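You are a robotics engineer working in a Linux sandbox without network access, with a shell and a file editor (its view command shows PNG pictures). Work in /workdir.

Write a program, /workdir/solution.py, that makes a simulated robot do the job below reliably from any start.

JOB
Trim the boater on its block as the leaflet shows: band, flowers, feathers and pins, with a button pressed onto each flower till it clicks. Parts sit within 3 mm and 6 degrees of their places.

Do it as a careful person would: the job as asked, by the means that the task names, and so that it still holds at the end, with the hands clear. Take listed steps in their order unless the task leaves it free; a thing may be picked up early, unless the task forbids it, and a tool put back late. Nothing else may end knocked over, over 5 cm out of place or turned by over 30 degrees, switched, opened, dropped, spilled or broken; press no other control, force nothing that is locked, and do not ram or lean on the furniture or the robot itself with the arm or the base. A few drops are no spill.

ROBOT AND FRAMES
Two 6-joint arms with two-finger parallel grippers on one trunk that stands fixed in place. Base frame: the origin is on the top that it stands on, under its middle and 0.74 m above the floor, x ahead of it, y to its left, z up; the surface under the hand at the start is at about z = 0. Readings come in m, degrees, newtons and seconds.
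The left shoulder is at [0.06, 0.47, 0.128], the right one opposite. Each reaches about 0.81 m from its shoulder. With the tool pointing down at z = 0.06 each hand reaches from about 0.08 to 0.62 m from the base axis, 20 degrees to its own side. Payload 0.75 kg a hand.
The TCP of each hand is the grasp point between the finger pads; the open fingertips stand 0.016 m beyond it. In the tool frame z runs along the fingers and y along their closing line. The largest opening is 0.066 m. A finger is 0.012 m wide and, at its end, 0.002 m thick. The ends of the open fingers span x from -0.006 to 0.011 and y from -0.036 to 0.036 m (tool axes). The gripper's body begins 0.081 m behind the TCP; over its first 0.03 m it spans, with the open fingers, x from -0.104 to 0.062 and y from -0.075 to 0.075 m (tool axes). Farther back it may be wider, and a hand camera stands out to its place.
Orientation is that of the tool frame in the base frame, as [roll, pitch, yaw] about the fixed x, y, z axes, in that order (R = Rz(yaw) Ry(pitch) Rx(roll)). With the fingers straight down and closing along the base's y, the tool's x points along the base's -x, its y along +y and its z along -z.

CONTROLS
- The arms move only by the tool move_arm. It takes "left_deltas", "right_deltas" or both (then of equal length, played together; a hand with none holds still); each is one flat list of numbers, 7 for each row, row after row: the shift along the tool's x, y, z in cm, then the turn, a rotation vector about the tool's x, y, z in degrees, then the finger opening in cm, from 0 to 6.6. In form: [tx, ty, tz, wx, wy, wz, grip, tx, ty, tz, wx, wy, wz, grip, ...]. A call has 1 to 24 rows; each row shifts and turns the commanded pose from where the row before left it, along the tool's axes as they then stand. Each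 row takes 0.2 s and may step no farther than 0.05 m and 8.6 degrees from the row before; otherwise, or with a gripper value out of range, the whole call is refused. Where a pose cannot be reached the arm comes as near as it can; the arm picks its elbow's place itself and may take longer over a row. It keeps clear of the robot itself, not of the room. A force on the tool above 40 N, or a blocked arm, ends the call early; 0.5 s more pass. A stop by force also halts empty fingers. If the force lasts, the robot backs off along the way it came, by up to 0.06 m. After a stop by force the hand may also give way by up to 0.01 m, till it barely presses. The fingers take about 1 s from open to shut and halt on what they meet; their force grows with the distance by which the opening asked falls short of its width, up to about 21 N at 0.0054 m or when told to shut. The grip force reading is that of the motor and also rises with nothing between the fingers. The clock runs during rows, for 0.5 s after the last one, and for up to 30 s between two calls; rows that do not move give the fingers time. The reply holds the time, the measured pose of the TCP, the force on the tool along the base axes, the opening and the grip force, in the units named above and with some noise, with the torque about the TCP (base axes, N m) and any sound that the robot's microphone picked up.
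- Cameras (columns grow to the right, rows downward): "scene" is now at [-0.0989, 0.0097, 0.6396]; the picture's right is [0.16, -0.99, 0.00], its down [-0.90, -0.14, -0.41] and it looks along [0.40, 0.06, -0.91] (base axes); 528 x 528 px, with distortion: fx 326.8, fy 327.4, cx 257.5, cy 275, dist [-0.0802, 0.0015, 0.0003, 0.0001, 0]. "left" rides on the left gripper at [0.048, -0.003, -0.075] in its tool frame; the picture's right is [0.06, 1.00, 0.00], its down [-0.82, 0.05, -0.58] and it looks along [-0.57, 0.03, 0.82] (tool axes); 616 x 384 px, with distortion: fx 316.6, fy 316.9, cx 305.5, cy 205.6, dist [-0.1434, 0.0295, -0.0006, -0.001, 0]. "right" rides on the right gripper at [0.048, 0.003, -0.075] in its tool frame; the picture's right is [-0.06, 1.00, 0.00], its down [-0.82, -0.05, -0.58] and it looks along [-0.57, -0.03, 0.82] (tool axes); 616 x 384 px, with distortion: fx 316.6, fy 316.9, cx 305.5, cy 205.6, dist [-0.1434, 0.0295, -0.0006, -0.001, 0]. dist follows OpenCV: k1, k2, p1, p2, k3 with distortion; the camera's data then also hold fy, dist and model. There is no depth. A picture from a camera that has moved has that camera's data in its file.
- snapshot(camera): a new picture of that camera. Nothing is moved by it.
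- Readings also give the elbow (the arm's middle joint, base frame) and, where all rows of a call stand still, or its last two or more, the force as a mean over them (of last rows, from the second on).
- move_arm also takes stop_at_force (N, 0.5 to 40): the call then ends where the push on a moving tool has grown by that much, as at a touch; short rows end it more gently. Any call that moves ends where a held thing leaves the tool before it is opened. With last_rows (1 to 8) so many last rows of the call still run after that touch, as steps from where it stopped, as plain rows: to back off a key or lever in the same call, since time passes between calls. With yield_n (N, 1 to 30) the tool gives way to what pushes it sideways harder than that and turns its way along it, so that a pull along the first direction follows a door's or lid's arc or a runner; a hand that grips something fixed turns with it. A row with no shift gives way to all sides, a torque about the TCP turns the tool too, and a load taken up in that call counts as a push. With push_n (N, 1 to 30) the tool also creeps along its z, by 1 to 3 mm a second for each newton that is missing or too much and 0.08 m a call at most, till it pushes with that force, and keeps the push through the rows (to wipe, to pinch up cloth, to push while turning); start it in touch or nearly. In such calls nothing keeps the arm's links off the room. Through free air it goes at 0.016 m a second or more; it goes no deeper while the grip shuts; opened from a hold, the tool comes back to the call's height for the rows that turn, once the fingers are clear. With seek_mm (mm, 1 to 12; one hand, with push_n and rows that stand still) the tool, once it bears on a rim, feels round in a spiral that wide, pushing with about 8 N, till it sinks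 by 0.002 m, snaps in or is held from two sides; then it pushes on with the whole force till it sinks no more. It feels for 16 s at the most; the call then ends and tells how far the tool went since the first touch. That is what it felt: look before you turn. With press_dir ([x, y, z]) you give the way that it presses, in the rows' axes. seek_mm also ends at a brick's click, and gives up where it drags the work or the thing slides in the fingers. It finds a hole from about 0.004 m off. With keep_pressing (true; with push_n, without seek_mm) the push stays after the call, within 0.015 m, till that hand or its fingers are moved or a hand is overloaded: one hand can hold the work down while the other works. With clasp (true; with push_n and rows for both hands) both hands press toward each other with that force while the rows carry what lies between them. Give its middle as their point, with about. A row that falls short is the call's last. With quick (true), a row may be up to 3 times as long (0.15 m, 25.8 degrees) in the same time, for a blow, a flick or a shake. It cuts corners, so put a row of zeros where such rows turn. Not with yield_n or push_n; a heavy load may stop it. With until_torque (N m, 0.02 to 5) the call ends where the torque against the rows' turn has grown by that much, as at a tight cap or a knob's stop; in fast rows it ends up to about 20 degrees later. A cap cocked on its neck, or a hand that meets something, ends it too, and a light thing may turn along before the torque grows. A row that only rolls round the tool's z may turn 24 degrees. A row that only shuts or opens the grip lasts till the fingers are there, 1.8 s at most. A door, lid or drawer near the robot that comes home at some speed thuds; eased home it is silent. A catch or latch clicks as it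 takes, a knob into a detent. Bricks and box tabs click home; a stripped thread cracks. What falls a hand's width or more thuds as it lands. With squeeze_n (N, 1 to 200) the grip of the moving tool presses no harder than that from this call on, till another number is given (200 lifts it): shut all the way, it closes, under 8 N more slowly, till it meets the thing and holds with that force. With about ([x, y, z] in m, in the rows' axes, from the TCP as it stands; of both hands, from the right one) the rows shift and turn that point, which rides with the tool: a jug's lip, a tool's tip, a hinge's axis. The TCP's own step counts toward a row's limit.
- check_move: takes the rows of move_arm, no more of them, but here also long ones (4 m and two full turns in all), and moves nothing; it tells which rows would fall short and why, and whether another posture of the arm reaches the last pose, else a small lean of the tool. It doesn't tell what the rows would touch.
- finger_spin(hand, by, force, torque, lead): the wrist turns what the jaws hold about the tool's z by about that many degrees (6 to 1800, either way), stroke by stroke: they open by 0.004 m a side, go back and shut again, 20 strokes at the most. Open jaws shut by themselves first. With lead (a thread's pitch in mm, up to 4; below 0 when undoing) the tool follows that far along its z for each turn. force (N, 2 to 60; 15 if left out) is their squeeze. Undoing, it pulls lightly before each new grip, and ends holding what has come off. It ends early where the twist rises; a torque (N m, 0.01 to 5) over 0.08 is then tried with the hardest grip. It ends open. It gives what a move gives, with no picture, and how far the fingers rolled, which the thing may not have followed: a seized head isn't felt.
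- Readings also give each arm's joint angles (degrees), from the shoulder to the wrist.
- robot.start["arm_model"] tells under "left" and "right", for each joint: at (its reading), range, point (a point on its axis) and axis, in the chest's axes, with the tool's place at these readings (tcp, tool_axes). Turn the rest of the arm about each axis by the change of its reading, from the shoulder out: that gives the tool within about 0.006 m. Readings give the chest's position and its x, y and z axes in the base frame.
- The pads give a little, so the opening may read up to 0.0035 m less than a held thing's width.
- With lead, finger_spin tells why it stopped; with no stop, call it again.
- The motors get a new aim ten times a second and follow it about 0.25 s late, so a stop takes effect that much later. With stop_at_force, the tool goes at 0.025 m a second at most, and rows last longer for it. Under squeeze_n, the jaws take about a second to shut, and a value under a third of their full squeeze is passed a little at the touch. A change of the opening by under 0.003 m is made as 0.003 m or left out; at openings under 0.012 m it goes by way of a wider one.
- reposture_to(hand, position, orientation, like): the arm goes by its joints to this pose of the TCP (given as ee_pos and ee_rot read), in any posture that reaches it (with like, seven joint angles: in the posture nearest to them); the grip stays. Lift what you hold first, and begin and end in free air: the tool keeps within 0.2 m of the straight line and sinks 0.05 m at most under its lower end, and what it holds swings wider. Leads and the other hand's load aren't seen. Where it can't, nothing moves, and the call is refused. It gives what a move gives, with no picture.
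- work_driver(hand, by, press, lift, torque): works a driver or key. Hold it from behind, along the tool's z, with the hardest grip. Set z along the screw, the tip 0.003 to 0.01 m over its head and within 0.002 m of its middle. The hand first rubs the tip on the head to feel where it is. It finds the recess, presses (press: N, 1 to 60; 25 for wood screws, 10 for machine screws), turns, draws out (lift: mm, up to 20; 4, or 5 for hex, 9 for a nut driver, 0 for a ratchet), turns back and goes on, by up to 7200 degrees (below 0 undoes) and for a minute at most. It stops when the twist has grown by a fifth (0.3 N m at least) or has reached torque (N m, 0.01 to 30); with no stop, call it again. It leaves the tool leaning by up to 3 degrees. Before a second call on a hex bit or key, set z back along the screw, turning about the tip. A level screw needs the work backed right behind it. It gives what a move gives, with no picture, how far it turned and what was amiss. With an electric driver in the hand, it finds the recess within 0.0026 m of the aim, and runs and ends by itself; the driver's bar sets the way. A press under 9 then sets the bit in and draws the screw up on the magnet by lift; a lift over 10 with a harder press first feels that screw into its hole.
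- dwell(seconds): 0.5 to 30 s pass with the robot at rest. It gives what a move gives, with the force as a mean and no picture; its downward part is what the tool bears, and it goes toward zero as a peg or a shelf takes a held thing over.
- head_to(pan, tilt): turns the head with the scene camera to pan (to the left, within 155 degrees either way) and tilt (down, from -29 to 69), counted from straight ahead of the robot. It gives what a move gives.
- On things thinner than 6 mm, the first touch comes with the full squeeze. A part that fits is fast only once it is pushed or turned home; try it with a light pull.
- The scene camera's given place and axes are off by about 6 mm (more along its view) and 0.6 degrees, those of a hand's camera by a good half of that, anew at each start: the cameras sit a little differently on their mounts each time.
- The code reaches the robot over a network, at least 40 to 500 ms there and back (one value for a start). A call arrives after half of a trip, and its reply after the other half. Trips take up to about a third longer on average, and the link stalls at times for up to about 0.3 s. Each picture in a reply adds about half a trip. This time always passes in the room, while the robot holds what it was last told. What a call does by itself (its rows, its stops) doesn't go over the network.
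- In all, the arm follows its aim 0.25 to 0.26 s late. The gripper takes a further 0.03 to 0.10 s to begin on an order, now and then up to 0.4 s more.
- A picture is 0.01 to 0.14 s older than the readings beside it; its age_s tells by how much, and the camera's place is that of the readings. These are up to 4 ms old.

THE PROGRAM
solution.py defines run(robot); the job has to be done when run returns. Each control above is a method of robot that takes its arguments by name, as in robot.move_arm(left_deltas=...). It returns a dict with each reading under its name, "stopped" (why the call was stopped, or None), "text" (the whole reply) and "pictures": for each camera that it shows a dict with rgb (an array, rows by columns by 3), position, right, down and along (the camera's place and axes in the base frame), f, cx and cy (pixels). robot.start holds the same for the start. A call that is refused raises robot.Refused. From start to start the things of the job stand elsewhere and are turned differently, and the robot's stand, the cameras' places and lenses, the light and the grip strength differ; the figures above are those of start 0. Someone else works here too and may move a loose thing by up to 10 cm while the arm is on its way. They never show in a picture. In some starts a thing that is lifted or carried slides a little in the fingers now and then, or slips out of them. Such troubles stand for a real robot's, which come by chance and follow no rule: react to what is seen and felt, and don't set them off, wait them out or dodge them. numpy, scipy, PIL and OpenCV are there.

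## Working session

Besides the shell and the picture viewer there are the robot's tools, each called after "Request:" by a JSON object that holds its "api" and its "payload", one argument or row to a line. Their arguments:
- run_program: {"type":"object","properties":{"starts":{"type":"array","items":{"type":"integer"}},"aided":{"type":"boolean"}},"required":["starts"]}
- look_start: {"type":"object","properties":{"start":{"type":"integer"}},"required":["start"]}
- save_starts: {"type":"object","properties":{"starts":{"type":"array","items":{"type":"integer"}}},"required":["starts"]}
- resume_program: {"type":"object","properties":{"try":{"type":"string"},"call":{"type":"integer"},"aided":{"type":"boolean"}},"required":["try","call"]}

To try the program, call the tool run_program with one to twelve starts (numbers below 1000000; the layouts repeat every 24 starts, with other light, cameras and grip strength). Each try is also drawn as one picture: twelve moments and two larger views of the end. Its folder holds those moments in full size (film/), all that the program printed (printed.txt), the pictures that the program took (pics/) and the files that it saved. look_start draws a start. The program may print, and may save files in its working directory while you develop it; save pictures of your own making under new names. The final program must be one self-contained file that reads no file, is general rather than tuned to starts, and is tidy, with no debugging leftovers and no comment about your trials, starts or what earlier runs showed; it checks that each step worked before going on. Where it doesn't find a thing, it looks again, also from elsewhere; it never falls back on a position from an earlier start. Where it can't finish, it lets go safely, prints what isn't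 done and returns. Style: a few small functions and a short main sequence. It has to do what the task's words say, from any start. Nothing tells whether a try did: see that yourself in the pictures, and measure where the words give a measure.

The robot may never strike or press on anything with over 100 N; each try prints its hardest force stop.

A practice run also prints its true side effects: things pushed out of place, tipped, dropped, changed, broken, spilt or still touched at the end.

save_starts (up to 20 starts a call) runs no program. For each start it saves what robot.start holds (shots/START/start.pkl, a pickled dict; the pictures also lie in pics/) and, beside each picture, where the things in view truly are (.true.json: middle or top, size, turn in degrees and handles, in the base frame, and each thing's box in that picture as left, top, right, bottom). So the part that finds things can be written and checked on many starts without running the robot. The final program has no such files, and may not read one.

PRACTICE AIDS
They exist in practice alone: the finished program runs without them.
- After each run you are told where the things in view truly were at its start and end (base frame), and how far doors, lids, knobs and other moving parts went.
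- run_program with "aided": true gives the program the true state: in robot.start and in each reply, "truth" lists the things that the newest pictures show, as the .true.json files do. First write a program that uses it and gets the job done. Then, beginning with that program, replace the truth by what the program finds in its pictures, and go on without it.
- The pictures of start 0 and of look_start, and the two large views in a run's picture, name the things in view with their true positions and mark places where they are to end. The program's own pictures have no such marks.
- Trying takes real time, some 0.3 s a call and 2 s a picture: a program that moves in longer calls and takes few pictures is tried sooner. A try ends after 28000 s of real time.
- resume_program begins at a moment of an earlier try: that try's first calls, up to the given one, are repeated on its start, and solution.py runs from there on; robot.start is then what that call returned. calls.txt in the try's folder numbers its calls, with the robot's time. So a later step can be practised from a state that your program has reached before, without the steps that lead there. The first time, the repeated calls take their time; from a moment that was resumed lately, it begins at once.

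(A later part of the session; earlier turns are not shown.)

```bash
cd /workdir; ls runs | tail -3; wc runs/019_start0/log.txt; grep -v "GRIP" runs/019_start0/log.txt | sed -n '5,150p' | cut -c1-170
```

```text
016_start40
018_start0
019_start0
  254  3659 21518 runs/019_start0/log.txt
[24]    first l 0.89(1.9) 0.91(1.7) band [169.9 276.4  -0.1] yaw -178.7 tilt 0.1 TRUE [162. 279.  13.] -178.0 0
[26]    glance l 0.00(0.0) 0.85(0.5) band [170.  276.4  -0. ] yaw -178.7 tilt 0.1 TRUE [162. 279.  13.] -178.0 0
[30]    descend left 0.7 [ 0.4 -0.  -0.7  0.1  0.1 -0. ]
[31]  closed 48.2 [ 1.   0.4 -0.  -0.1 -0.1  0.3]
[34]    glance l 1.00(0.2) 0.82(0.4) band [171.6 276.5  69.4] yaw -179.1 tilt 1.0 TRUE [164. 280.  83.] -179.0 1
[38]    glance l 0.97(0.5) 0.79(0.2) band [294.9  17.4 122.9] yaw -90.1 tilt 0.4 TRUE [293.  18. 137.] -90.0 0
[43]    descend left -1.1 [0.6 0.  0.8 0.1 0.2 0.2]
[44]    glance l 0.97(0.3) 0.82(0.1) band [293.9  17.5  97.1] yaw -90.6 tilt 0.3 TRUE [292.  18. 111.] -90.0 0
[47]    descend left 0.4 [ 0.2  0.7 -0.4 -0.2  0.1  0.2]
[57]    sink 64.9 left -0.1 [0.2, -1.9, 5.6]
[61]    glance l 0.99(0.3) 0.83(2.2) band [293.6  14.7  25.5] yaw -91.8 tilt 0.4 TRUE [291.  15.  38.] -91.0 0
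[61]  let go [ 2.  -0.8  0.4  0.1 -0.4 -2.9]
[65]    first l 1.00(0.2) 1.00(1.8) red flower [159.  -90.1   0. ] yaw 23.2 tilt 0.0 TRUE [157. -89.   6.] -156.0 0
[67]    first l 0.00(0.0) 1.00(0.7) red flower [158.9 -90.6   0.1] yaw 23.2 tilt 0.0 TRUE [157. -89.   6.] -156.0 0
[69]    glance l 0.00(0.0) 0.00(0.0) 0.99(0.4) red flower [159.1 -90.6   0.1] yaw 23.3 tilt 0.1 TRUE [157. -89.   6.] -156.0 0
[76]    descend left -3.1 [ 0.6 -0.5  3.1  0.4  0.3 -0.3]
[77]  closed 40.1 [ 0.1  0.   2.2  0.3 -0.3 -0.4]
[80]    glance l 0.00(0.0) 0.00(0.0) 0.96(0.7) red flower [159.7 -96.8  71.3] yaw -156.6 tilt 1.1 TRUE [157. -95.  77.] -156.0 1
[84]    glance l 0.97(0.5) 1.00(0.3) 0.92(0.1) red flower [232.5 103.5  79.9] yaw 150.6 tilt 0.6 TRUE [229. 107.  84.] 151.0 1
[89]    descend left 0.8 [ 0.5  0.8 -0.8  0.   0.1  0.3]
[90]    glance l 1.00(0.2) 0.96(0.1) 0.90(0.0) red flower [232.1 102.7  55.3] yaw 151.0 tilt 0.6 TRUE [228. 106.  60.] 151.0 0
[95]    descend left -1.2 [-0.3  0.3  1.3 -0.2  0.8  0. ]
[98]    sink 19.6 left 1.4 [0.5, -1.5, 3.7]
[102]    glance l 0.92(0.6) 0.98(0.4) 0.98(1.3) red flower [232.5 103.1  25.9] yaw 149.3 tilt 0.5 TRUE [229. 106.  31.] 150.0 0
[102]  let go [  0.5  -0.5   0.9  -0.2  -0.4 117.9]
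[104]    first l 0.00(0.0) 0.99(0.4) yellow flower [ 99.8 112.7   0. ] yaw 12.9 tilt 0.0 TRUE [ 96. 114.   6.] -107.0 0
[106]    glance l 0.00(0.0) 0.00(0.0) 0.97(0.4) yellow flower [100.  112.6   0. ] yaw 12.9 tilt 0.0 TRUE [ 96. 114.   6.] -107.0 0
[110]    descend left 0.0 [ 0.2  0.4 -0.1 -0.5 -0.4 -0.4]
[111]  closed 42.5 [-0.1 -0.1  0.1 -0.5  0.4 -0.4]
[114]    glance l 0.00(0.0) 0.00(0.0) 0.77(2.6) yellow flower [ 97.7 111.7  66.4] yaw 131.9 tilt 1.6 TRUE [ 95. 113.  75.] -107.0 1
[116]    glance l 0.86(0.5) 0.97(0.6) 0.65(0.2) yellow flower [198.2  48.9  80.9] yaw 150.9 tilt 1.3 TRUE [196.  51.  88.] -88.0 2
[120]    descend left 0.7 [-0.3  0.2 -0.7  0.1  0.2  0.1]
[121]    glance l 0.81(0.3) 1.00(0.3) 0.80(0.2) yellow flower [197.4  48.4  54.7] yaw 151.5 tilt 1.8 TRUE [195.  51.  62.] -88.0 4
[127]    descend left -0.8 [-1.1  0.5  0.8  0.1  1.7  0. ]
[130]    sink 20.0 left 1.9 [0.2, -1.6, 3.4]
[134]    glance l 0.88(0.5) 1.00(0.2) 0.97(1.3) yellow flower [198.2  47.8  25.6] yaw 151.6 tilt 0.6 TRUE [195.  50.  31.] -88.0 0
[134]  let go [  0.1  -0.7   1.    0.2  -0.6 120.1]
[138]    first r 0.86(4.5) 0.99(1.2) pink flower [  47.4 -182.6    0. ] yaw 73.4 tilt 0.0 TRUE [  46. -182.    6.] -106.0 0
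[140]    glance r 0.38(0.0) 0.00(0.0) 0.97(0.4) pink flower [  47.4 -182.6    0. ] yaw 73.5 tilt 0.0 TRUE [  46. -182.    6.] -106.0 0
[144]    descend left 0.1 [ 0.3  0.3 -0.1 -0.3 -0.1  0.4]
[145]  closed 39.2 [ 1.7 -0.   1.1 -0.3  0.   0.4]
[148]    glance r 0.52(0.0) 0.16(0.0) 0.94(0.8) pink flower [  47.  -183.9   71.1] yaw 73.3 tilt 0.2 TRUE [  46. -183.   77.] -106.0 1
[150]    glance r 1.00(0.9) 0.00(0.0) 0.83(0.0) pink flower [199.3 -21.2  75.9] yaw 31.8 tilt 1.8 TRUE [198. -19.  81.] -148.0 0
[154]    descend left -0.6 [-0.6 -0.9  0.6  0.1  0.5 -0. ]
[155]    glance r 1.00(0.3) 0.43(0.0) 0.86(0.1) pink flower [200.5 -20.9  53.1] yaw 31.6 tilt 0.5 TRUE [199. -18.  58.] -148.0 1
[160]    descend left -2.1 [-0.5  0.2  2.2  0.3  0.6  0.2]
[163]    sink 18.7 left 4.6 [-1.4, 1.0, 4.1]
[165]    glance r 1.00(0.2) 0.00(0.0) 0.86(0.2) pink flower [200.6 -21.1  69.2] yaw 32.0 tilt 0.2 TRUE [199. -19.  74.] -148.0 1
[170]    descend left -0.9 [-0.1  0.1  0.9  0.2 -0.2 -0.1]
[171]    glance r 1.00(0.3) 0.68(1.4) 0.87(0.2) pink flower [199.8 -20.7  53. ] yaw 31.8 tilt 0.6 TRUE [198. -18.  58.] -148.0 1
[174]    descend left -0.9 [ 0.5  0.2  0.9  0.4 -0.1 -0.1]
[177]    sink 19.9 left 2.4 [0.1, 1.4, 3.5]
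[181]    glance r 0.98(0.3) 0.20(0.0) 0.95(1.3) pink flower [200.1 -19.3  25.3] yaw 32.1 tilt 1.3 TRUE [198. -17.  31.] -148.0 0
[181]  let go [ 0.5  0.4  1.  -0.4 -0.9  0.6]
[183]    first r 0.00(0.0) 0.99(1.4) 0.91(0.4) 1.00(0.7) blue flower [ 196.6 -250.9    0.1] yaw 84.7 tilt 0.0 TRUE [ 196. -249.    6.] 85.0 0
[185]    glance r 0.00(0.0) 0.00(0.0) 0.98(0.3) blue flower [ 196.6 -251.     0. ] yaw 84.7 tilt 0.0 TRUE [ 196. -249.    6.] 85.0 0
[189]    descend left -0.3 [-0.  -0.2  0.3 -0.1  0.1  0.2]
[190]  closed 42.7 [-0.6  0.   1.8  0.2 -0.3  0.2]
[193]    glance r 0.00(0.0) 0.00(0.0) 0.88(2.3) blue flower [ 181.4 -241.6   64.4] yaw -35.2 tilt 0.8 TRUE [ 180. -239.   72.] 85.0 1
[195]    glance r 0.82(0.7) 0.93(2.3) 0.85(0.5) blue flower [234.8 -75.   78.7] yaw 31.6 tilt 0.4 TRUE [232. -73.  86.] 152.0 2
[200]    descend left -0.3 [-0.6 -1.   0.5 -0.  -0.1  0.3]
[201]    glance r 0.85(0.2) 0.84(0.3) 0.82(0.1) blue flower [237.7 -73.7  53.2] yaw 31.2 tilt 0.4 TRUE [235. -72.  60.] 151.0 2
[204]    descend left 0.5 [ 0.1  0.1 -0.6 -0.7 -0.2  0.2]
[208]    sink 21.3 left -0.5 [0.3, 0.9, 2.9]
[212]    glance r 0.93(0.2) 0.68(0.1) 0.98(1.6) blue flower [235.1 -73.4  25.7] yaw 31.2 tilt 0.5 TRUE [233. -71.  31.] 151.0 0
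[212]  let go [-1.   0.1  1.1  0.1 -0.3  0.1]
[214]    first r 0.97(0.6) 0.90(0.8) 0.96(0.4) 0.00(0.0) red flower's button [ 228.3 -195.5   -0. ] yaw -0.0 tilt 0.0 TRUE [ 227. -194.    7.] 107.0 0
[216]    glance r 0.75(0.1) 0.00(0.0) 0.95(0.2) red flower's button [ 228.4 -195.6   -0.1] yaw -1.2 tilt 0.0 TRUE [ 227. -194.    7.] 107.0 0
[220]    descend left 0.3 [-0.1 -0.3 -0.3  0.1 -0.1  0. ]
[221]  closed 16.4 [-0.6  0.   0.1  0.   0.3  0.1]
[224]    glance r 0.97(0.2) 0.43(0.0) 0.93(1.0) red flower's button [ 211.2 -197.    66.4] yaw -1.1 tilt 5.8 TRUE [ 210. -195.   74.] 107.0 1
[229]    glance r 0.47(0.0) 0.21(0.0) 1.00(0.8) red flower's button [229.8 101.8  75.3] yaw 120.2 tilt 5.7 TRUE [228. 103.  83.] -130.0 6
[233]    descend left -0.3 [-0.2 -0.   0.4 -0.2  0.1  0.4]
[234]    glance r 0.74(1.2) 0.00(0.0) 0.93(0.1) red flower's button [232.4 102.8  54.7] yaw 120.8 tilt 1.0 TRUE [229. 105.  62.] -130.0 2
[240]    descend left -4.2 [ 1.4  0.5  4.  -0.4 -1.1  0.3]
[241]    sink 5.6 left 0.2 [2.5, 6.2, 1.5]
[245]    glance r 0.85(0.5) 0.50(0.0) 0.52(0.9) red flower's button [231.5 104.2  36.8] yaw 120.6 tilt 0.2 TRUE [229. 106.  45.] -129.0 0
[245]  let go [ -0.5   0.5  -0.    0.4   0.4 119.4]
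[251]    glance l 0.97(0.5) 0.85(2.3) 0.94(1.0) red flower's button [231.8 103.4  37.5] yaw 121.4 tilt 1.0 TRUE [229. 106.  45.] -129.0 0
[257]    descend left -1.2 [-0.  -0.   1.2  0.6 -0.2  0.2]
[261]   !! move_arm None heard: snap
[262]  pressed
[266]    first r 0.27(0.0) 1.00(1.3) yellow flower's button [ 381.2 -232.4   -0. ] yaw -0.1 tilt 0.0 TRUE [ 379. -230.    7.] 63.0 0
[268]    glance r 0.00(0.0) 0.02(0.0) 0.90(0.3) yellow flower's button [ 381.2 -232.4   -0. ] yaw -0.6 tilt 0.0 TRUE [ 379. -230.    7.] 63.0 0
[276]    descend left -1.9 [ 1.1  0.1  1.9 -0.3  0.   0.5]
[277]  closed 16.9 [ 0.8 -0.   1.6 -0.1  0.5  0.9]
[280]    glance r 0.31(0.0) 0.16(0.0) 1.00(0.3) yellow flower's button [ 392.5 -230.1   67.7] yaw 59.4 tilt 2.3 TRUE [ 391. -228.   75.] 65.0 2
[284]    glance r 0.70(0.7) 0.86(0.5) 1.00(0.3) yellow flower's button [198.5  48.7  76. ] yaw 151.1 tilt 1.1 TRUE [196.  51.  84.] 157.0 1
[288]    descend left 0.7 [-0.4  0.4 -0.7  0.   0.1 -0.2]
[289]    glance r 0.80(0.1) 0.00(0.0) 0.87(0.1) yellow flower's button [197.6  48.8  55.5] yaw 151.5 tilt 0.3 TRUE [195.  51.  63.] 158.0 2
[294]    descend left -3.4 [-0.3  0.4  3.4 -0.2 -0.4 -0.2]
[295]    sink 6.4 left 5.9 [-0.8, -1.2, 5.9]
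[297]    glance r 0.65(0.5) 0.89(0.2) 1.00(0.3) yellow flower's button [197.   51.4  67.6] yaw 151.3 tilt 1.4 TRUE [194.  54.  75.] 158.0 1
[299]    descend left 16.8 [ -0.1  -0.6 -16.8   0.6  -0.2   0. ]
[300]    glance r 0.71(0.1) 0.90(0.1) 1.00(0.5) yellow flower's button [197.9  51.2  72. ] yaw 151.0 tilt 2.6 TRUE [195.  54.  79.] 157.0 2
[302]    descend left 20.5 [  2.6   0.4 -20.3   0.3   0.    0. ]
[305]    sink 30.3 left 16.6 [1.4, 3.0, 2.4]
[307]    glance r 0.70(0.3) 0.76(0.3) 0.93(1.2) yellow flower's button [198.   48.7  69.9] yaw 150.8 tilt 4.3 TRUE [195.  51.  76.] 157.0 5
[309]    descend left 16.8 [  1.5  -0.5 -16.8   0.6  -0.1   0.1]
[310]    glance r 0.80(0.2) 0.88(0.2) 0.97(0.4) yellow flower's button [197.8  51.9  72. ] yaw 150.7 tilt 1.1 TRUE [195.  55.  78.] 157.0 10
[312]    descend left 19.8 [  4.3   0.5 -19.4   0.1  -0.1   0.1]
[313]    sink 29.6 left 28.3 [-0.7, 5.3, 3.0]
[314] PRINT the yellow flower's button does not go home; trying again
[317]    glance r 0.88(0.5) 0.91(0.4) 0.90(0.2) yellow flower's button [198.1  48.5  79.5] yaw 151.2 tilt 0.4 TRUE [195.  51.  85.] 158.0 11
[321]    descend left -1.9 [-0.3  0.2  1.8 -0.6 -0.   0.1]
[322]    glance r 0.80(0.2) 0.73(0.3) 1.00(0.4) yellow flower's button [197.9  50.7  52.9] yaw 150.3 tilt 1.0 TRUE [195.  53.  58.] 157.0 11
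[327]    descend left -0.4 [-0.1 -0.4  0.4 -0.3 -0.9  0.5]
[329]    sink 9.4 left 3.0 [0.8, 5.1, 6.8]
[333]    glance r 0.94(0.5) 0.76(0.7) 0.94(0.6) yellow flower's button [198.2  51.3  36. ] yaw 152.3 tilt 1.1 TRUE [196.  53.  45.] 160.0 0
[333]  let go [ -0.1  -0.   -0.5  -0.6  -0.9 151.8]
[336]    glance r 0.82(0.2) 0.88(0.4) 0.93(1.5) yellow flower's button [198.2  51.3  37.5] yaw 152.0 tilt 1.8 TRUE [196.  53.  45.] 160.0 0
[344]    descend left -3.1 [ 0.3 -0.7  3.   0.  -0.2  0. ]
[352]   !! move_arm None heard: snap
[353]  pressed
[357]    first r 0.92(0.8) 0.97(0.8) 1.00(0.7) pink flower's button [ 292.3 -192.    -0. ] yaw 2.2 tilt 0.0 TRUE [ 291. -190.    7.] 103.0 0
[359]    glance r 0.96(0.3) 0.34(0.0) 0.88(0.4) pink flower's button [ 292.4 -192.    -0.1] yaw 4.0 tilt 0.0 TRUE [ 291. -190.    7.] 103.0 0
[365]    descend left -1.6 [-0.4 -0.1  1.5  0.1 -0.5 -0.2]
[366]  closed 16.4 [-0.6  0.   1.6  0.2  0.5 -0.2]
[369]    glance r 0.74(0.3) 0.82(0.7) 1.00(0.0) pink flower's button [ 290.9 -191.    68.2] yaw 124.1 tilt 2.8 TRUE [ 290. -189.   75.] 104.0 1
[373]    glance r 0.74(0.4) 0.83(0.3) 1.00(0.6) pink flower's button [199.9 -16.9  79.9] yaw 179.6 tilt 3.0 TRUE [198. -15.  87.] 160.0 2
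[377]    descend left -0.2 [ 0.1 -0.5  0.3  0.4  0.4  0.2]
[378]    glance r 0.89(0.2) 0.82(0.1) 0.82(0.1) pink flower's button [199.1 -17.2  54.7] yaw 179.9 tilt 0.7 TRUE [196. -15.  62.] 160.0 6
[382]    descend left -0.3 [ 0.3 -0.   0.3 -0.   0.3  0.6]
[384]    sink 9.5 left 1.1 [0.6, 0.8, 5.6]
[388]    glance r 0.96(0.9) 0.74(0.3) 1.00(1.0) pink flower's button [198.  -16.2  35.9] yaw -179.8 tilt 0.7 TRUE [197. -14.  45.] 159.0 0
[388]  let go [  -0.7    0.6   -0.5   -0.5    1.1 -180. ]
[391]    glance r 0.80(0.4) 0.00(0.0) 1.00(0.3) pink flower's button [197.9 -16.3  36.2] yaw -179.2 tilt 1.5 TRUE [197. -14.  45.] 159.0 0
[401]    descend left -1.7 [ 0.  -0.9  1.7  0.2  0.3 -0.2]
[409]   !! move_arm None heard: snap
[410]  pressed
[414]    first r 0.80(0.3) 1.00(0.4) blue flower's button [ 268.  -236.1   -0. ] yaw -1.5 tilt 0.0 TRUE [ 267. -234.    7.] -24.0 0
[416]    glance r 0.25(0.0) 0.17(0.0) 0.90(0.6) blue flower's button [ 268.1 -236.3   -0.1] yaw 2.0 tilt 0.0 TRUE [ 267. -234.    7.] -24.0 0
[421]    descend left -0.0 [-0.6 -0.5  0.   0.1  0.  -0.4]
[422]  closed 17.1 [-0.6 -0.   0.3 -0.  -0.  -0.4]
[425]    glance r 0.74(0.1) 0.00(0.0) 1.00(0.3) blue flower's button [ 268.5 -235.9   70.1] yaw 150.3 tilt 1.6 TRUE [ 268. -234.   77.] -25.0 0
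[427]    glance r 0.75(0.5) 0.87(1.1) 1.00(0.8) blue flower's button [235.  -72.9  78.9] yaw -149.9 tilt 5.6 TRUE [233. -70.  85.] 36.0 2
[431]    descend left -0.6 [ 0.  -0.6  0.6  0.1  0.4  0.5]
[432]    glance r 0.00(0.0) 0.89(0.2) 0.93(0.5) blue flower's button [235.  -71.3  55. ] yaw -149.3 tilt 0.8 TRUE [233. -69.  61.] 36.0 8
[436]    descend left -1.7 [ 0.3 -0.2  1.6 -0.2 -0.8 -0.2]
[438]    sink 8.1 left 3.7 [-1.7, 1.3, 3.7]
[440]    glance r 1.00(1.2) 0.87(0.1) 0.97(0.3) blue flower's button [236.2 -71.8  70.7] yaw -149.6 tilt 0.7 TRUE [234. -70.  77.] 36.0 6
[444]    descend left -1.9 [-0.7  0.5  1.9 -0.3  0.3 -0.3]
[445]    glance r 0.00(0.0) 0.91(0.2) 0.93(0.2) blue flower's button [234.5 -73.   52.8] yaw -149.3 tilt 1.0 TRUE [232. -71.  60.] 37.0 7
[448]    descend left 0.6 [ 0.4  0.1 -0.5 -0.6  0.  -0.4]
[450]    sink 10.4 left 1.4 [-0.9, -1.2, 7.5]
[454]    glance r 1.00(0.4) 0.84(0.2) 1.00(1.0) blue flower's button [234.1 -72.7  35.9] yaw -150.1 tilt 0.6 TRUE [233. -70.  45.] 42.0 0
```

View /workdir/runs/019_start0/film.png

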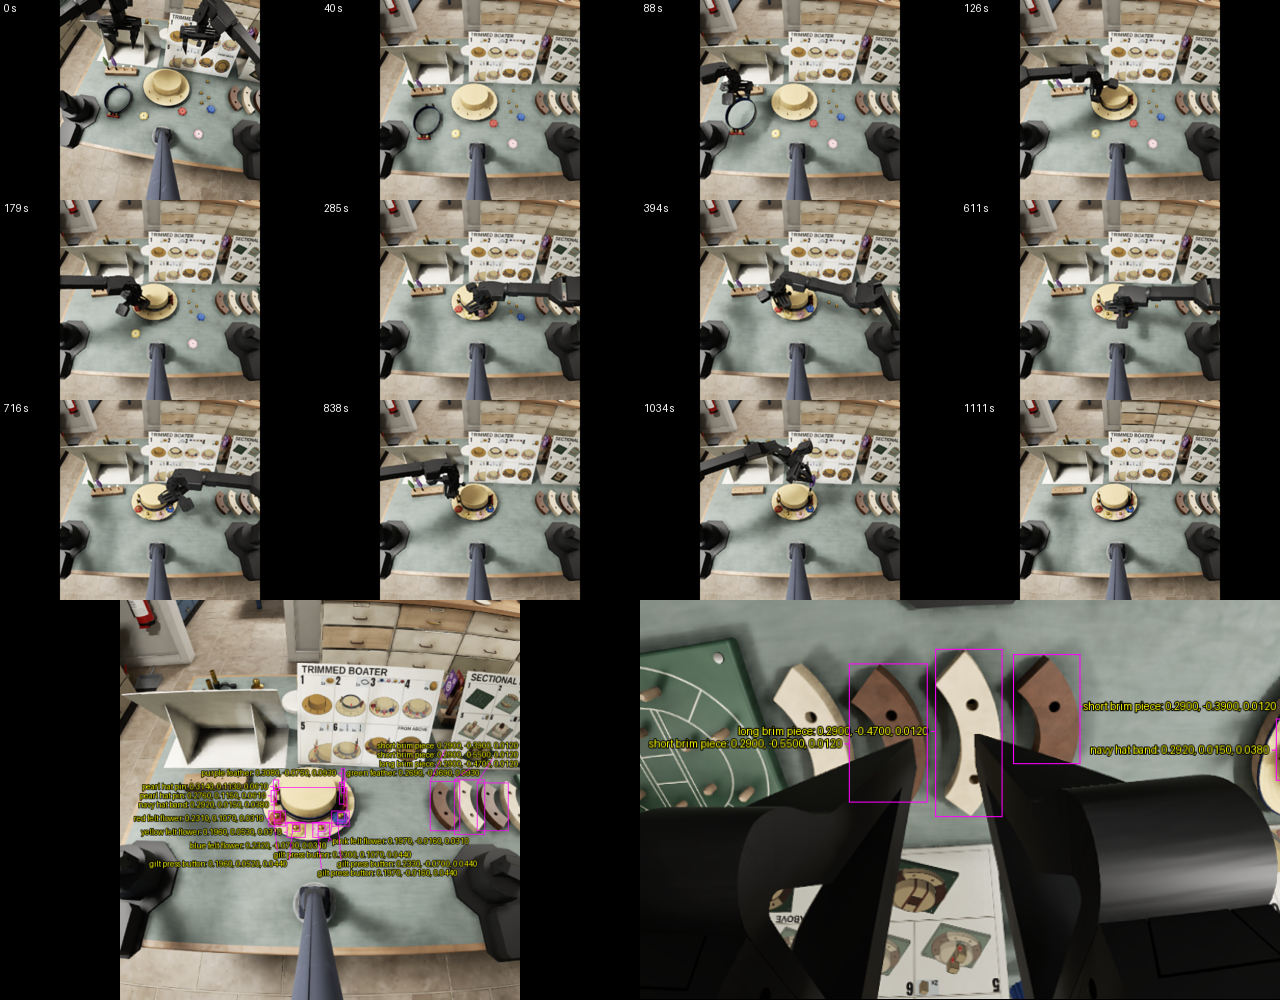

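```bash
cd /workdir; ls -la --time-style=full-iso runs/019_start0 | cut -c30-; grep -v "GRIP" runs/019_start0/log.txt | sed -n '151,250p' | cut -c1-170
```

```text
 4096 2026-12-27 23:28:53.828072003 +0000 .
 4096 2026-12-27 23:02:53.584006194 +0000 ..
14461 1970-01-01 00:00:00.000000000 +0000 calls.txt
17400 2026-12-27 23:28:28.472070933 +0000 dump.pk
 4096 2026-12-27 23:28:53.740071999 +0000 film
54241 1970-01-01 00:00:00.000000000 +0000 film.png
21518 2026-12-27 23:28:28.475502694 +0000 log.txt
12288 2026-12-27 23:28:28.299685658 +0000 pics
  141 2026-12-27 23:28:28.308070926 +0000 printed.txt
73115 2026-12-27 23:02:53.589731599 +0000 solution.py
[454]  let go [   0.    -0.2   -0.7    0.2    0.5 -150.4]
[457]    glance r 0.00(0.0) 0.85(0.5) 0.75(1.8) blue flower's button [234.3 -72.5  37.5] yaw -149.4 tilt 0.5 TRUE [233. -70.  45.] 42.0 0
[466]    descend left -1.3 [-0.4 -0.2  1.3  0.4 -0.3  0.4]
[471]   !! move_arm None heard: snap
[472]  pressed
[476]    first l 0.00(0.0) 1.00(1.1) 0.84(0.5) first pin [366.5 288.5  28.1] yaw -83.6 tilt 0.4 TRUE [362. 292.  38.] -83.0 0
[478]    glance l 0.00(0.0) 0.00(0.0) 0.87(0.4) first pin [366.5 288.5  28.2] yaw -83.4 tilt 0.3 TRUE [362. 292.  38.] -83.0 0
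[482]    descend left 0.6 [-0.5 -0.1 -0.6  0.1 -0.3 -0.2]
[483]  closed 13.7 [-0.6  0.1  0.8  0.2  0.2 -0.1]
[486]    glance l 0.00(0.0) 0.00(0.0) 0.93(0.4) first pin [369.9 287.6  81.7] yaw 66.3 tilt 1.1 TRUE [366. 291.  91.] -84.0 1
[490]    glance l 0.95(0.3) 1.00(1.6) 0.95(0.2) first pin [316.7 110.9 106.4] yaw 57.5 tilt 0.5 TRUE [314. 114. 117.] -93.0 0
[495]    descend left -1.4 [-1.   0.6  1.4 -0.   0.3 -0.4]
[496]    glance l 0.93(0.3) 0.98(0.2) 0.98(0.2) first pin [316.8 110.7  80.6] yaw 57.8 tilt 0.5 TRUE [314. 114.  91.] -92.0 0
[500]    descend left -2.2 [-0.2  0.6  2.2  0.   0.3 -0.1]
[503]    sink 20.3 left 3.3 [1.0, -1.4, 3.7]
[507]    glance l 0.96(0.3) 0.88(0.4) 0.82(0.7) first pin [317.  108.8  51.1] yaw 57.7 tilt 2.1 TRUE [313. 113.  61.] -94.0 0
[507]  let go [  0.7   0.1  -0.1  -1.3  -1.9 150.1]
[509]    first l 0.00(0.0) 0.99(1.3) 0.91(0.3) second pin [372.4 238.7  28.1] yaw -83.4 tilt 0.4 TRUE [369. 241.  38.] -83.0 0
[511]    glance l 0.00(0.0) 0.00(0.0) 0.84(0.5) second pin [372.4 238.7  28.1] yaw -83.4 tilt 0.3 TRUE [369. 241.  38.] -83.0 0
[516]    descend left -0.4 [ 0.1 -0.2  0.4  0.4 -0.2  0.2]
[517]  closed 13.7 [-0.6  0.2  0.6  0.4  0.4  0.1]
[520]    glance l 0.00(0.0) 0.00(0.0) 0.93(0.2) second pin [375.4 237.3  83.4] yaw 65.9 tilt 0.2 TRUE [372. 241.  94.] -83.0 0
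[522]    glance l 0.95(0.4) 0.84(0.1) 0.93(0.8) second pin [282.6 113.  107.7] yaw 87.4 tilt 0.9 TRUE [280. 116. 117.] -62.0 1
[527]    descend left 0.4 [ 0.4 -0.1 -0.5 -0.  -0.3 -0.4]
[528]    glance l 1.00(0.2) 0.85(0.1) 0.98(0.1) second pin [278.5 111.1  82.4] yaw 87.5 tilt 0.4 TRUE [276. 114.  92.] -61.0 0
[538]    descend left -3.8 [-0.5 -0.   3.8  0.1 -0.5  0.2]
[541]    sink 18.7 left 3.5 [0.3, -0.9, 4.1]
[543]    glance l 1.00(0.5) 0.94(0.2) 0.95(0.4) second pin [278.7 110.3  99.8] yaw 87.4 tilt 1.0 TRUE [276. 113. 110.] -61.0 1
[547]    descend left -0.6 [ 0.1  1.   0.6 -0.2  0.3 -0.1]
[548]    glance l 0.93(0.1) 0.88(0.1) 0.95(0.1) second pin [278.  110.9  81.1] yaw 87.1 tilt 0.3 TRUE [275. 114.  91.] -61.0 0
[552]    descend left -1.3 [-0.4  0.2  1.3 -0.1 -0.   0.2]
[556]    sink 21.2 left 1.2 [0.6, -0.1, 3.2]
[560]    glance l 1.00(0.3) 0.49(0.0) 0.80(1.1) second pin [279.4 110.2  51. ] yaw 86.8 tilt 2.0 TRUE [276. 114.  61.] -61.0 0
[560]  let go [  0.5   0.2   0.1  -2.7  -1.2 179.4]
[562]    first l 0.00(0.0) 0.68(0.9) 0.58(0.4) green feather [354.9 388.2  28.2] yaw -84.9 tilt 0.3 TRUE [353. 390.  70.] -83.0 0
[564]    glance l 0.00(0.0) 0.00(0.0) 0.80(0.5) green feather [354.8 388.1  28.2] yaw -85.0 tilt 0.4 TRUE [353. 390.  70.] -83.0 0
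[568]    descend left 0.7 [-0.1 -0.3 -0.9  0.   0.4  0. ]
[569]  closed 3.2 [-0.4 -0.4 -0.6 -0.4  0.4 -0.1]
[572]    glance l 0.00(0.0) 0.00(0.0) 0.79(5.0) green feather [361.3 388.2  84. ] yaw -88.5 tilt 4.3 TRUE [356. 392. 124.] -85.0 4
[572]  meeting 13 4.6 [150.   0. 170.] 105.00000000000001
[578]    glance l 0.00(0.0) 0.00(0.0) 0.60(2.0) green feather [148.6   0.6 170.8] yaw 106.1 tilt 1.3 TRUE [146.   2. 212.] 108.0 2
[581]    glance r 0.00(0.0) 0.00(0.0) 0.89(1.8) green feather [149.4  -2.  171.3] yaw 106.2 tilt 2.2 TRUE [147.   1. 214.] 109.0 3
[583]    glance r 0.00(0.0) 0.00(0.0) 0.83(0.1) green feather [149.5  -2.3 171.5] yaw 106.5 tilt 2.2 TRUE [147.   1. 214.] 109.0 3
[587]    descend left 0.4 [-0.3  0.1 -0.2  0.5 -0.2 -0.1]
[588]  closed 6.7 [-0.2 -0.1  1.5  0.5 -0.1  1. ]
[598]    glance r 0.89(1.5) 0.77(1.9) 0.71(1.8) green feather [270.  -79.7 106.6] yaw -5.3 tilt 3.3 TRUE [269. -75. 149.] -1.0 1
[602]    descend left -0.1 [ 0.2 -0.  -0.3 -0.2  0.4 -0.3]
[603]    glance r 0.86(1.2) 0.75(0.8) 0.71(1.6) green feather [266.8 -79.3  82.2] yaw -3.3 tilt 1.2 TRUE [265. -76. 124.] 1.0 3
[609]    descend left 0.5 [ 0.3  0.6 -1.3  1.5 -2.  -0.5]
[611]    sink 23.0 left 17.4 [-0.6, -0.7, 9.6]
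[613]    glance r 0.92(0.3) 0.79(0.7) 0.76(0.9) green feather [267.8 -77.2  97.5] yaw -1.9 tilt 1.4 TRUE [269. -71. 139.] 4.0 2
[617]    descend left -2.4 [ 2.  -0.7  1.3 -0.6  0.5  0.9]
[618]    glance r 0.87(0.4) 0.78(0.5) 0.79(0.0) green feather [270.7 -78.3  79.5] yaw -1.9 tilt 0.4 TRUE [273. -74. 121.] 4.0 3
[622]    descend left 0.5 [-0.5  0.2 -0.2 -0.1 -0.1  0.7]
[626]    sink 23.0 left 0.3 [0.0, 0.9, 4.2]
[630]    glance r 0.88(1.2) 0.73(1.0) 0.54(0.3) green feather [270.8 -77.   52. ] yaw -3.1 tilt 2.9 TRUE [269. -69.  93.] 6.0 4
[630]  let go [ 0.2 -0.2  0.1 -1.  -2.  -0.2]
[634]    first l 0.99(1.2) 0.98(4.1) 0.89(1.1) purple feather [361.9 337.6  28.3] yaw -86.9 tilt 1.2 TRUE [363. 341.  70.] -84.0 0
[636]    glance l 0.96(0.4) 0.84(0.6) 0.88(1.1) purple feather [362.  337.7  28.5] yaw -87.0 tilt 0.4 TRUE [363. 341.  70.] -84.0 0
[642]    descend left -3.4 [ 2.5  0.3  2.4  0.8  0.6 -0.5]
[643]  closed 3.2 [ 1.   1.3  4.8  1.1 -0.8  0.2]
[646]    glance l 0.94(0.3) 0.91(0.6) 0.76(4.3) purple feather [367.5 338.   85.9] yaw -89.2 tilt 4.6 TRUE [365. 343. 129.] -87.0 3
[646]  meeting 19 4.4 [250. -60. 170.] -105.0
[651]    glance l 0.00(0.0) 0.00(0.0) 0.84(3.9) purple feather [253.2 -65.8 170. ] yaw -104.7 tilt 2.2 TRUE [254. -60. 216.] -103.0 3
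[654]    glance r 0.00(0.0) 0.00(0.0) 0.93(6.5) purple feather [254.3 -61.3 173.4] yaw -104.9 tilt 3.1 TRUE [254. -61. 216.] -103.0 3
[656]    glance r 0.00(0.0) 0.00(0.0) 0.93(0.6) purple feather [254.2 -61.4 173.6] yaw -104.8 tilt 3.1 TRUE [254. -61. 216.] -103.0 3
[662]    descend left -4.0 [3.1 0.  2.2 0.1 1.4 0. ]
[663]  closed 9.0 [-0.2  0.3  3.5  1.4  0.9  0.3]
[674]    glance r 0.93(1.3) 0.68(0.5) 0.89(0.4) purple feather [310.1 -78.1 110.6] yaw -2.7 tilt 2.1 TRUE [307. -74. 152.] -1.0 1
[678]    descend left 0.0 [ 0.1  0.1 -0.1  0.1 -0.2 -0.1]
[679]    glance r 1.00(0.2) 0.67(0.4) 0.96(0.4) purple feather [307.9 -78.1  83.3] yaw -3.0 tilt 0.3 TRUE [306. -77. 125.] -1.0 1
[683]    descend left -2.1 [ 1.9  1.   0.9  1.2  0.1 -0. ]
[686]    sink 20.4 left 1.5 [-4.9, -1.9, 2.2]
[690]    glance r 0.98(0.6) 0.80(0.8) 0.86(0.9) purple feather [310.2 -78.6  50.9] yaw -0.4 tilt 0.2 TRUE [308. -75.  93.] 1.0 0
[690]  let go [-0.7  0.1 -0.4 -0.1  0.2  1.2]
[692] PRINT The boater is trimmed.
[693] PRINT calls 693 pictures 112 time 1110.5 cpu 56
```

```bash
cd /workdir; wc -l src/*.py; cat src/a_geom.py src/b_vision.py
```

```text
  105 src/a_geom.py
  210 src/b_vision.py
  140 src/c_shapes.py
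  329 src/d_arm.py
  150 src/e_survey.py
   86 src/f_parts.py
  134 src/g_plan.py
  297 src/h_work.py
 1451 total
"""Trim a boater as its leaflet shows: band, flowers, press buttons, pins, feathers.

Lengths are in millimetres, angles in degrees, poses are 4 x 4 matrices. The arms' readings
are some degrees off, so every picture is used to refine one joint estimate of the arms' errors
and of the parts' poses, by laying the parts' known outlines on the edges in the picture.
"""
from collections import namedtuple

import cv2
import numpy as np
from scipy.spatial import ConvexHull
from scipy.spatial.transform import Rotation

norm = np.linalg.norm
inv = np.linalg.inv


# ---------------------------------------------------------------- geometry

def shift(x=0.0, y=0.0, z=0.0):
    T = np.eye(4)
    T[:3, 3] = x, y, z
    return T


def turn(axis, degrees):
    """Rotation about 'x', 'y' or 'z'; an array of angles gives a stack of poses."""
    i, j = {'x': (1, 2), 'y': (2, 0), 'z': (0, 1)}[axis]
    a = np.radians(degrees)
    T = np.tile(np.eye(4), np.shape(a) + (1, 1))
    T[..., i, i] = T[..., j, j] = np.cos(a)
    T[..., j, i], T[..., i, j] = np.sin(a), -np.sin(a)
    return T


def from_step(step):
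    """Pose from a shift and a rotation vector."""
    T = shift(*step[:3])
    T[:3, :3] = cv2.Rodrigues(np.radians(step[3:]).astype(float))[0]
    return T


def to_step(T):
    return np.r_[T[:3, 3], Rotation.from_matrix(T[:3, :3]).as_rotvec(degrees=True)]


def apply(T, points):
    return np.asarray(points) @ np.swapaxes(T[..., :3, :3], -1, -2) + T[..., None, :3, 3]


def place(T):
    return T[..., :3, 3]


def heading(T):
    return np.degrees(np.arctan2(T[1, 0], T[0, 0]))


def wrap(angle, period=360):
    return (angle + period / 2) % period - period / 2


def hand_pose(point, yaw, tilt=0.0, roll=0.0):
    """Fingers down, then swung by tilt toward yaw; at roll 0 the camera trails behind them."""
    return shift(*point) @ turn('z', yaw) @ turn('y', 180 - tilt) @ turn('z', roll)


# ---------------------------------------------------------------- kinematics

SIDE = {'left': 1, 'right': -1}
JOINT_RANGE = np.array([[-170, 170], [-100, 66], [18, 172], [-170, 170], [12, 122], [-170, 170]])
UPPER_ARM, FOREARM, HAND = np.hypot(59.5, 300), 300.0, 200.0


def shoulder(side):
    return shift(60, 470 * SIDE[side], 128)


def links(side, q):
    """Poses of elbow and tool for one set of joint angles or a stack of them."""
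    q = np.asarray(q).T
    elbow = (shoulder(side) @ turn('z', q[0]) @ turn('y', q[1]) @ shift(59.5, 0, 300)
             @ turn('y', q[2] - 90))
    wrist = elbow @ shift(FOREARM) @ turn('x', q[3]) @ turn('y', q[4]) @ turn('x', q[5])
    return elbow, wrist @ shift(HAND) @ turn('y', 90)


def joints(side, T):
    """Joint angles for one tool pose or a stack; out of reach they are those of the stretched arm."""
    w = place(T) - HAND * T[..., :3, 2] - place(shoulder(side))
    d, a, b = norm(w, axis=-1), UPPER_ARM, FOREARM
    at_shoulder, at_elbow = np.degrees(np.arccos(np.clip(
        [(a * a + d * d - b * b) / (2 * a * d), (a * a + b * b - d * d) / (2 * a * b)], -1, 1)))
    waist = np.degrees(np.arctan2(w[..., 1], w[..., 0]))
    lift = 78.78 - np.degrees(np.arcsin(w[..., 2] / d)) - at_shoulder
    bend = 191.22 - at_elbow
    M = np.moveaxis(turn('y', 90 - lift - bend) @ turn('z', -waist) @ T @ turn('y', -90), (-2, -1), (0, 1))
    wrist = np.arctan2([M[1, 0], np.hypot(M[1, 0], M[2, 0]), M[0, 1]], [-M[2, 0], M[0, 0], M[0, 2]])
    return np.stack([waist, lift, bend, *np.degrees(wrist)], -1)


def joint_margin(q):
    return np.minimum(q - JOINT_RANGE[:, 0], JOINT_RANGE[:, 1] - q).min(-1)


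# ---------------------------------------------------------------- estimation

class Belief:
    """A joint Gaussian over named blocks of small corrections."""

    def __init__(self):
        self.mean, self.cov, self.slots = np.zeros(0), np.zeros((0, 0)), {}

    def __getitem__(self, name):
        return self.mean[self.slots[name]]

    def fade(self, name, sigma, keep=0.0):
        """Add a block, or let it drift: it keeps that share and tends to a spread of sigma."""
        if name not in self.slots:
            self.slots[name] = np.arange(len(sigma)) + len(self.mean)
            self.mean, self.cov = np.pad(self.mean, (0, len(sigma))), np.pad(self.cov, (0, len(sigma)))
        k = self.slots[name]
        self.mean[k] *= keep
        self.cov[k] *= keep
        self.cov[:, k] *= keep
        self.cov[k, k] += np.square(sigma) * (1 - keep * keep)

    def loosen(self, name, sigma):
        k = self.slots[name]
        self.cov[k, k] += np.square(sigma)

    def slope(self, pose):
        """pose() and its derivative by every correction, as steps in its own frame."""
        T, J = pose(), np.zeros((6, len(self.mean)))
        back = inv(T)
        for k in range(len(self.mean)):
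            self.mean[k] += 1e-3
            D = back @ pose()
            self.mean[k] -= 1e-3
            J[:, k] = np.r_[place(D), np.degrees([D[2, 1], D[0, 2], D[1, 0]])] / 1e-3
        return T, J


class View:
    """A picture, with a function that gives its camera's believed pose."""

    def __init__(self, camera, picture, pose, covers=()):
        self.camera = camera
        self.rgb, self.pose, self.covers = picture['rgb'].astype(np.float32), pose, covers
        self.focus = np.array([picture['f'], picture.get('fy', picture['f'])])
        self.middle = np.array([picture['cx'], picture['cy']])
        self.dist = np.array(picture.get('dist', np.zeros(5)), float)
        self.size = np.array(self.rgb.shape[1::-1])

    def pixels(self, points):
        """Pixels of points that are given in the camera's frame."""
        xy = np.clip(points[..., :2] / np.maximum(points[..., 2:], 1), -1.6, 1.6)
        k1, k2, p1, p2 = self.dist[:4]
        r2 = (xy * xy).sum(-1, keepdims=True)
        xy = xy * (1 + k1 * r2 + k2 * r2 * r2 + 2 * (xy @ [p2, p1])[..., None]) + r2 * [p2, p1]
        return xy * self.focus + self.middle

    def project(self, points):
        return self.pixels(apply(inv(self.pose()), points))

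    def on_plane(self, pixels, height):
        """The points at that height which show at these pixels."""
        xy = (np.reshape(pixels, (-1, 1, 2)) - self.middle) / self.focus
        xy = cv2.undistortPoints(xy, np.eye(3), self.dist)[:, 0]
        T = self.pose()
        rays = np.c_[xy, np.ones(len(xy))] @ T[:3, :3].T
        return place(T) + rays * (height - T[2, 3]) / np.minimum(rays[:, 2:], -1e-3)

    def colours(self, pixels):
        p = pixels.astype(np.float32)
        return cv2.remap(self.rgb, p[..., 0], p[..., 1], cv2.INTER_LINEAR, borderMode=cv2.BORDER_REPLICATE)


# A shape is a list of layers, the foremost first. A layer is the union of convex pieces (point
# clouds) or, if it is a hole, what they have in common. tint is the colour direction in which
# its inside outshines its outside, or ANY, or HIDES for a layer that only covers those behind.
Layer = namedtuple('Layer', 'tint pieces hole', defaults=[False])
Outline = namedtuple('Outline', 'points normals tints layers')
ANY, HIDES = (0, 0, 0), None


def silhouette(piece):
    """Corners of a convex piece's silhouette (camera frame) and its sides' outward normals."""
    piece = piece[piece[:, 2] > 10]
    xy = (piece[:, :2] / piece[:, 2:]).astype(np.float32)
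    order = cv2.convexHull(xy, returnPoints=False)[:, 0] if len(xy) > 2 else []
    if len(order) < 3:
        return None
    corners = piece[np.r_[order, order[0]]]
    flat = corners[:, :2] / corners[:, 2:]
    sides = np.diff(flat, axis=0)
    lengths = norm(sides, axis=1) + 1e-12
    return corners, flat, sides[:, ::-1] * [1, -1] / lengths[:, None], lengths


def outside(hull, points):
    """How far points lie outside a silhouette, in focal lengths."""
    _, flat, normals, _ = hull
    return (points[:, :2] / points[:, 2:] @ normals.T - (flat[:-1] * normals).sum(1)).max(1)


def outline(view, shape, T):
    """Points along the edges of a shape that has the pose T in the camera's frame, as far as
    neither the shape itself nor the view's covers hide them."""
    pixel = 1 / view.focus[0]
    front, found = [h for h in map(silhouette, view.covers) if h], []
    for number, layer in enumerate(shape):
        hulls = [h for h in (silhouette(apply(T, p)) for p in layer.pieces) if h]
        for hull in hulls if layer.tint is not HIDES else ():
            corners, _, normals, lengths = hull
            arc = np.r_[0, np.cumsum(lengths)]
            count = int(np.clip(arc[-1] / (4 * pixel), 10, 130))
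            along = np.interp((np.arange(count) + 0.5) / count * arc[-1], arc, np.arange(len(arc)))
            k = along.astype(int)
            points = corners[k] + (along - k)[:, None] * (corners[k + 1] - corners[k])
            seen = (abs(view.pixels(points) - view.size / 2) < view.size / 2 - 4).all(1)
            for other in front:
                seen &= outside(other, points) > 2.5 * pixel
            for other in hulls:
                if other is not hull:
                    seen &= outside(other, points) * (-1 if layer.hole else 1) > 0.5 * pixel
            found.append((points[seen], normals[k][seen], np.tile(layer.tint, (seen.sum(), 1)),
                          np.full(seen.sum(), number)))
        front += [] if layer.hole else hulls
    return Outline(*map(np.concatenate, zip(*found))) if found else Outline([], [], [], [])


def contrast(inside, beyond, tints):
    """Strength of the edges between these colours, relative to their brightness."""
    step = inside - beyond
    signed = (step * tints).sum(-1)
    strength = np.where(tints.any(-1), signed, norm(step, axis=-1) / np.sqrt(3))
    return strength / (20 + (inside + beyond).mean(-1) / 2)


def edge_offsets(view, edges, reach):
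    """Distance along each normal to the best edge within reach pixels, and its strength."""
    steps = np.arange(-reach - 1.5, reach + 1.6, 0.5)
    across = view.pixels(edges.points)[:, None] + steps[:, None] * edges.normals[:, None]
    sideways = edges.normals[:, None, ::-1] * [1, -1]
    profile = sum(view.colours(across + k * sideways) for k in (-1, 0, 1)) / 3
    mean = profile.mean(1, keepdims=True)
    half = (profile[:, :-4] - profile[:, 4:]) / 2
    strength, steps = contrast(mean + half, mean - half, edges.tints[:, None]), steps[2:-2]
    before, here, after = strength[:, :-2], strength[:, 1:-1], strength[:, 2:]
    peaks = np.where((here >= before) & (here > after), here, 0)
    best = np.arange(len(peaks)), np.argmax(peaks * np.exp(-(steps[1:-1] / reach) ** 2), 1)
    curve = np.minimum(before - 2 * here + after, -1e-9)[best]
    return steps[1:-1][best[1]] + np.clip(0.25 * (before - after)[best] / curve, -0.5, 0.5), peaks[best]


def best_shift(view, edges, spread):
    """The shift in the picture, of that covariance, that puts an outline on the most edges."""
    reach = np.clip(3 * np.sqrt(np.diag(spread)), 2, 60)
    grid = np.stack(np.meshgrid(*(np.arange(-r, r + 1, 1.5) for r in reach)), -1).reshape(-1, 2)
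    some = slice(None, None, 1 + len(edges.points) // 90)
    at, out = view.pixels(edges.points[some]) + grid[:, None], 1.5 * edges.normals[some]
    along = out[:, ::-1] * [1, -1]
    score = contrast(view.colours(at - out), view.colours(at + out), edges.tints[some])
    score -= contrast(view.colours(at - along), view.colours(at + along), np.zeros(3))
    score = np.clip(score / 0.25, -0.2, 1).mean(1)
    return grid[np.argmax(score - 0.006 * (grid @ inv(spread + np.eye(2)) * grid).sum(1))]


def pixel_slopes(view, points, T):
    """Derivatives of the points' pixels by a step of the pose T that carries them."""
    steps = [T @ from_step(1e-2 * unit) @ inv(T) for unit in np.eye(6)]
    return np.stack([view.pixels(apply(S, points)) - view.pixels(points) for S in steps], -1) / 1e-2


def fit(belief, view, shape, pose, least=0.5, hidden=None):
    """Lay a shape, believed at pose(), on the picture and return the share of its outline that
    was found. The belief is updated only if that share is at least `least`."""
    def relative():
        return inv(view.pose()) @ pose()

    prior, share = belief.mean.copy(), 0.0
    for stage, reach in enumerate((None, 10, 10, 7, 5, 3.5, 2.5, 2)):
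        T, J = belief.slope(relative) if stage in (0, 3) else (relative(), J)
        edges = outline(view, shape, T)
        if hidden and len(edges.points):
            seen = ~hidden(apply(view.pose(), edges.points), place(view.pose()))
            edges = Outline(*(field[seen] for field in edges))
        if len(edges.points) < 8:
            share = 0.0
            break
        slopes, spread = pixel_slopes(view, edges.points, T), J @ belief.cov @ J.T
        if reach is None:
            A = slopes.mean(0)
            W, miss = np.eye(2), best_shift(view, edges, A @ spread @ A.T)
        else:
            A = (edges.normals[:, :, None] * slopes).sum(1)
            reach = min(reach, 2 + 3 * np.sqrt((A @ spread * A).sum(1).max()))
            miss, strength = edge_offsets(view, edges, np.ceil(2 * reach) / 2)
            weight = np.clip(strength / 0.1 - 0.3, 0, 1) / (1 + (2 * miss / reach) ** 2) ** 2
            share = np.mean((strength > 0.05) & (abs(miss) < 1.2))
            W = np.diag(weight * min(1, 40 / len(miss)) / 0.4 ** 2)
            for number in set(edges.layers):    # blur makes a whole layer look a little fat or thin
                w = W @ (edges.layers == number)
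                W = W - np.outer(w, w) / (w[edges.layers == number].sum() + 1 / 0.3 ** 2)
        gain = belief.cov @ J.T @ inv(np.eye(6) + A.T @ W @ A @ spread) @ A.T @ W
        belief.mean = prior + gain @ (miss + A @ J @ (belief.mean - prior))
    if share < least or not share:
        belief.mean = prior
    else:
        cov = belief.cov - gain @ A @ J @ belief.cov
        belief.cov = (cov + cov.T) / 2
    return share
```

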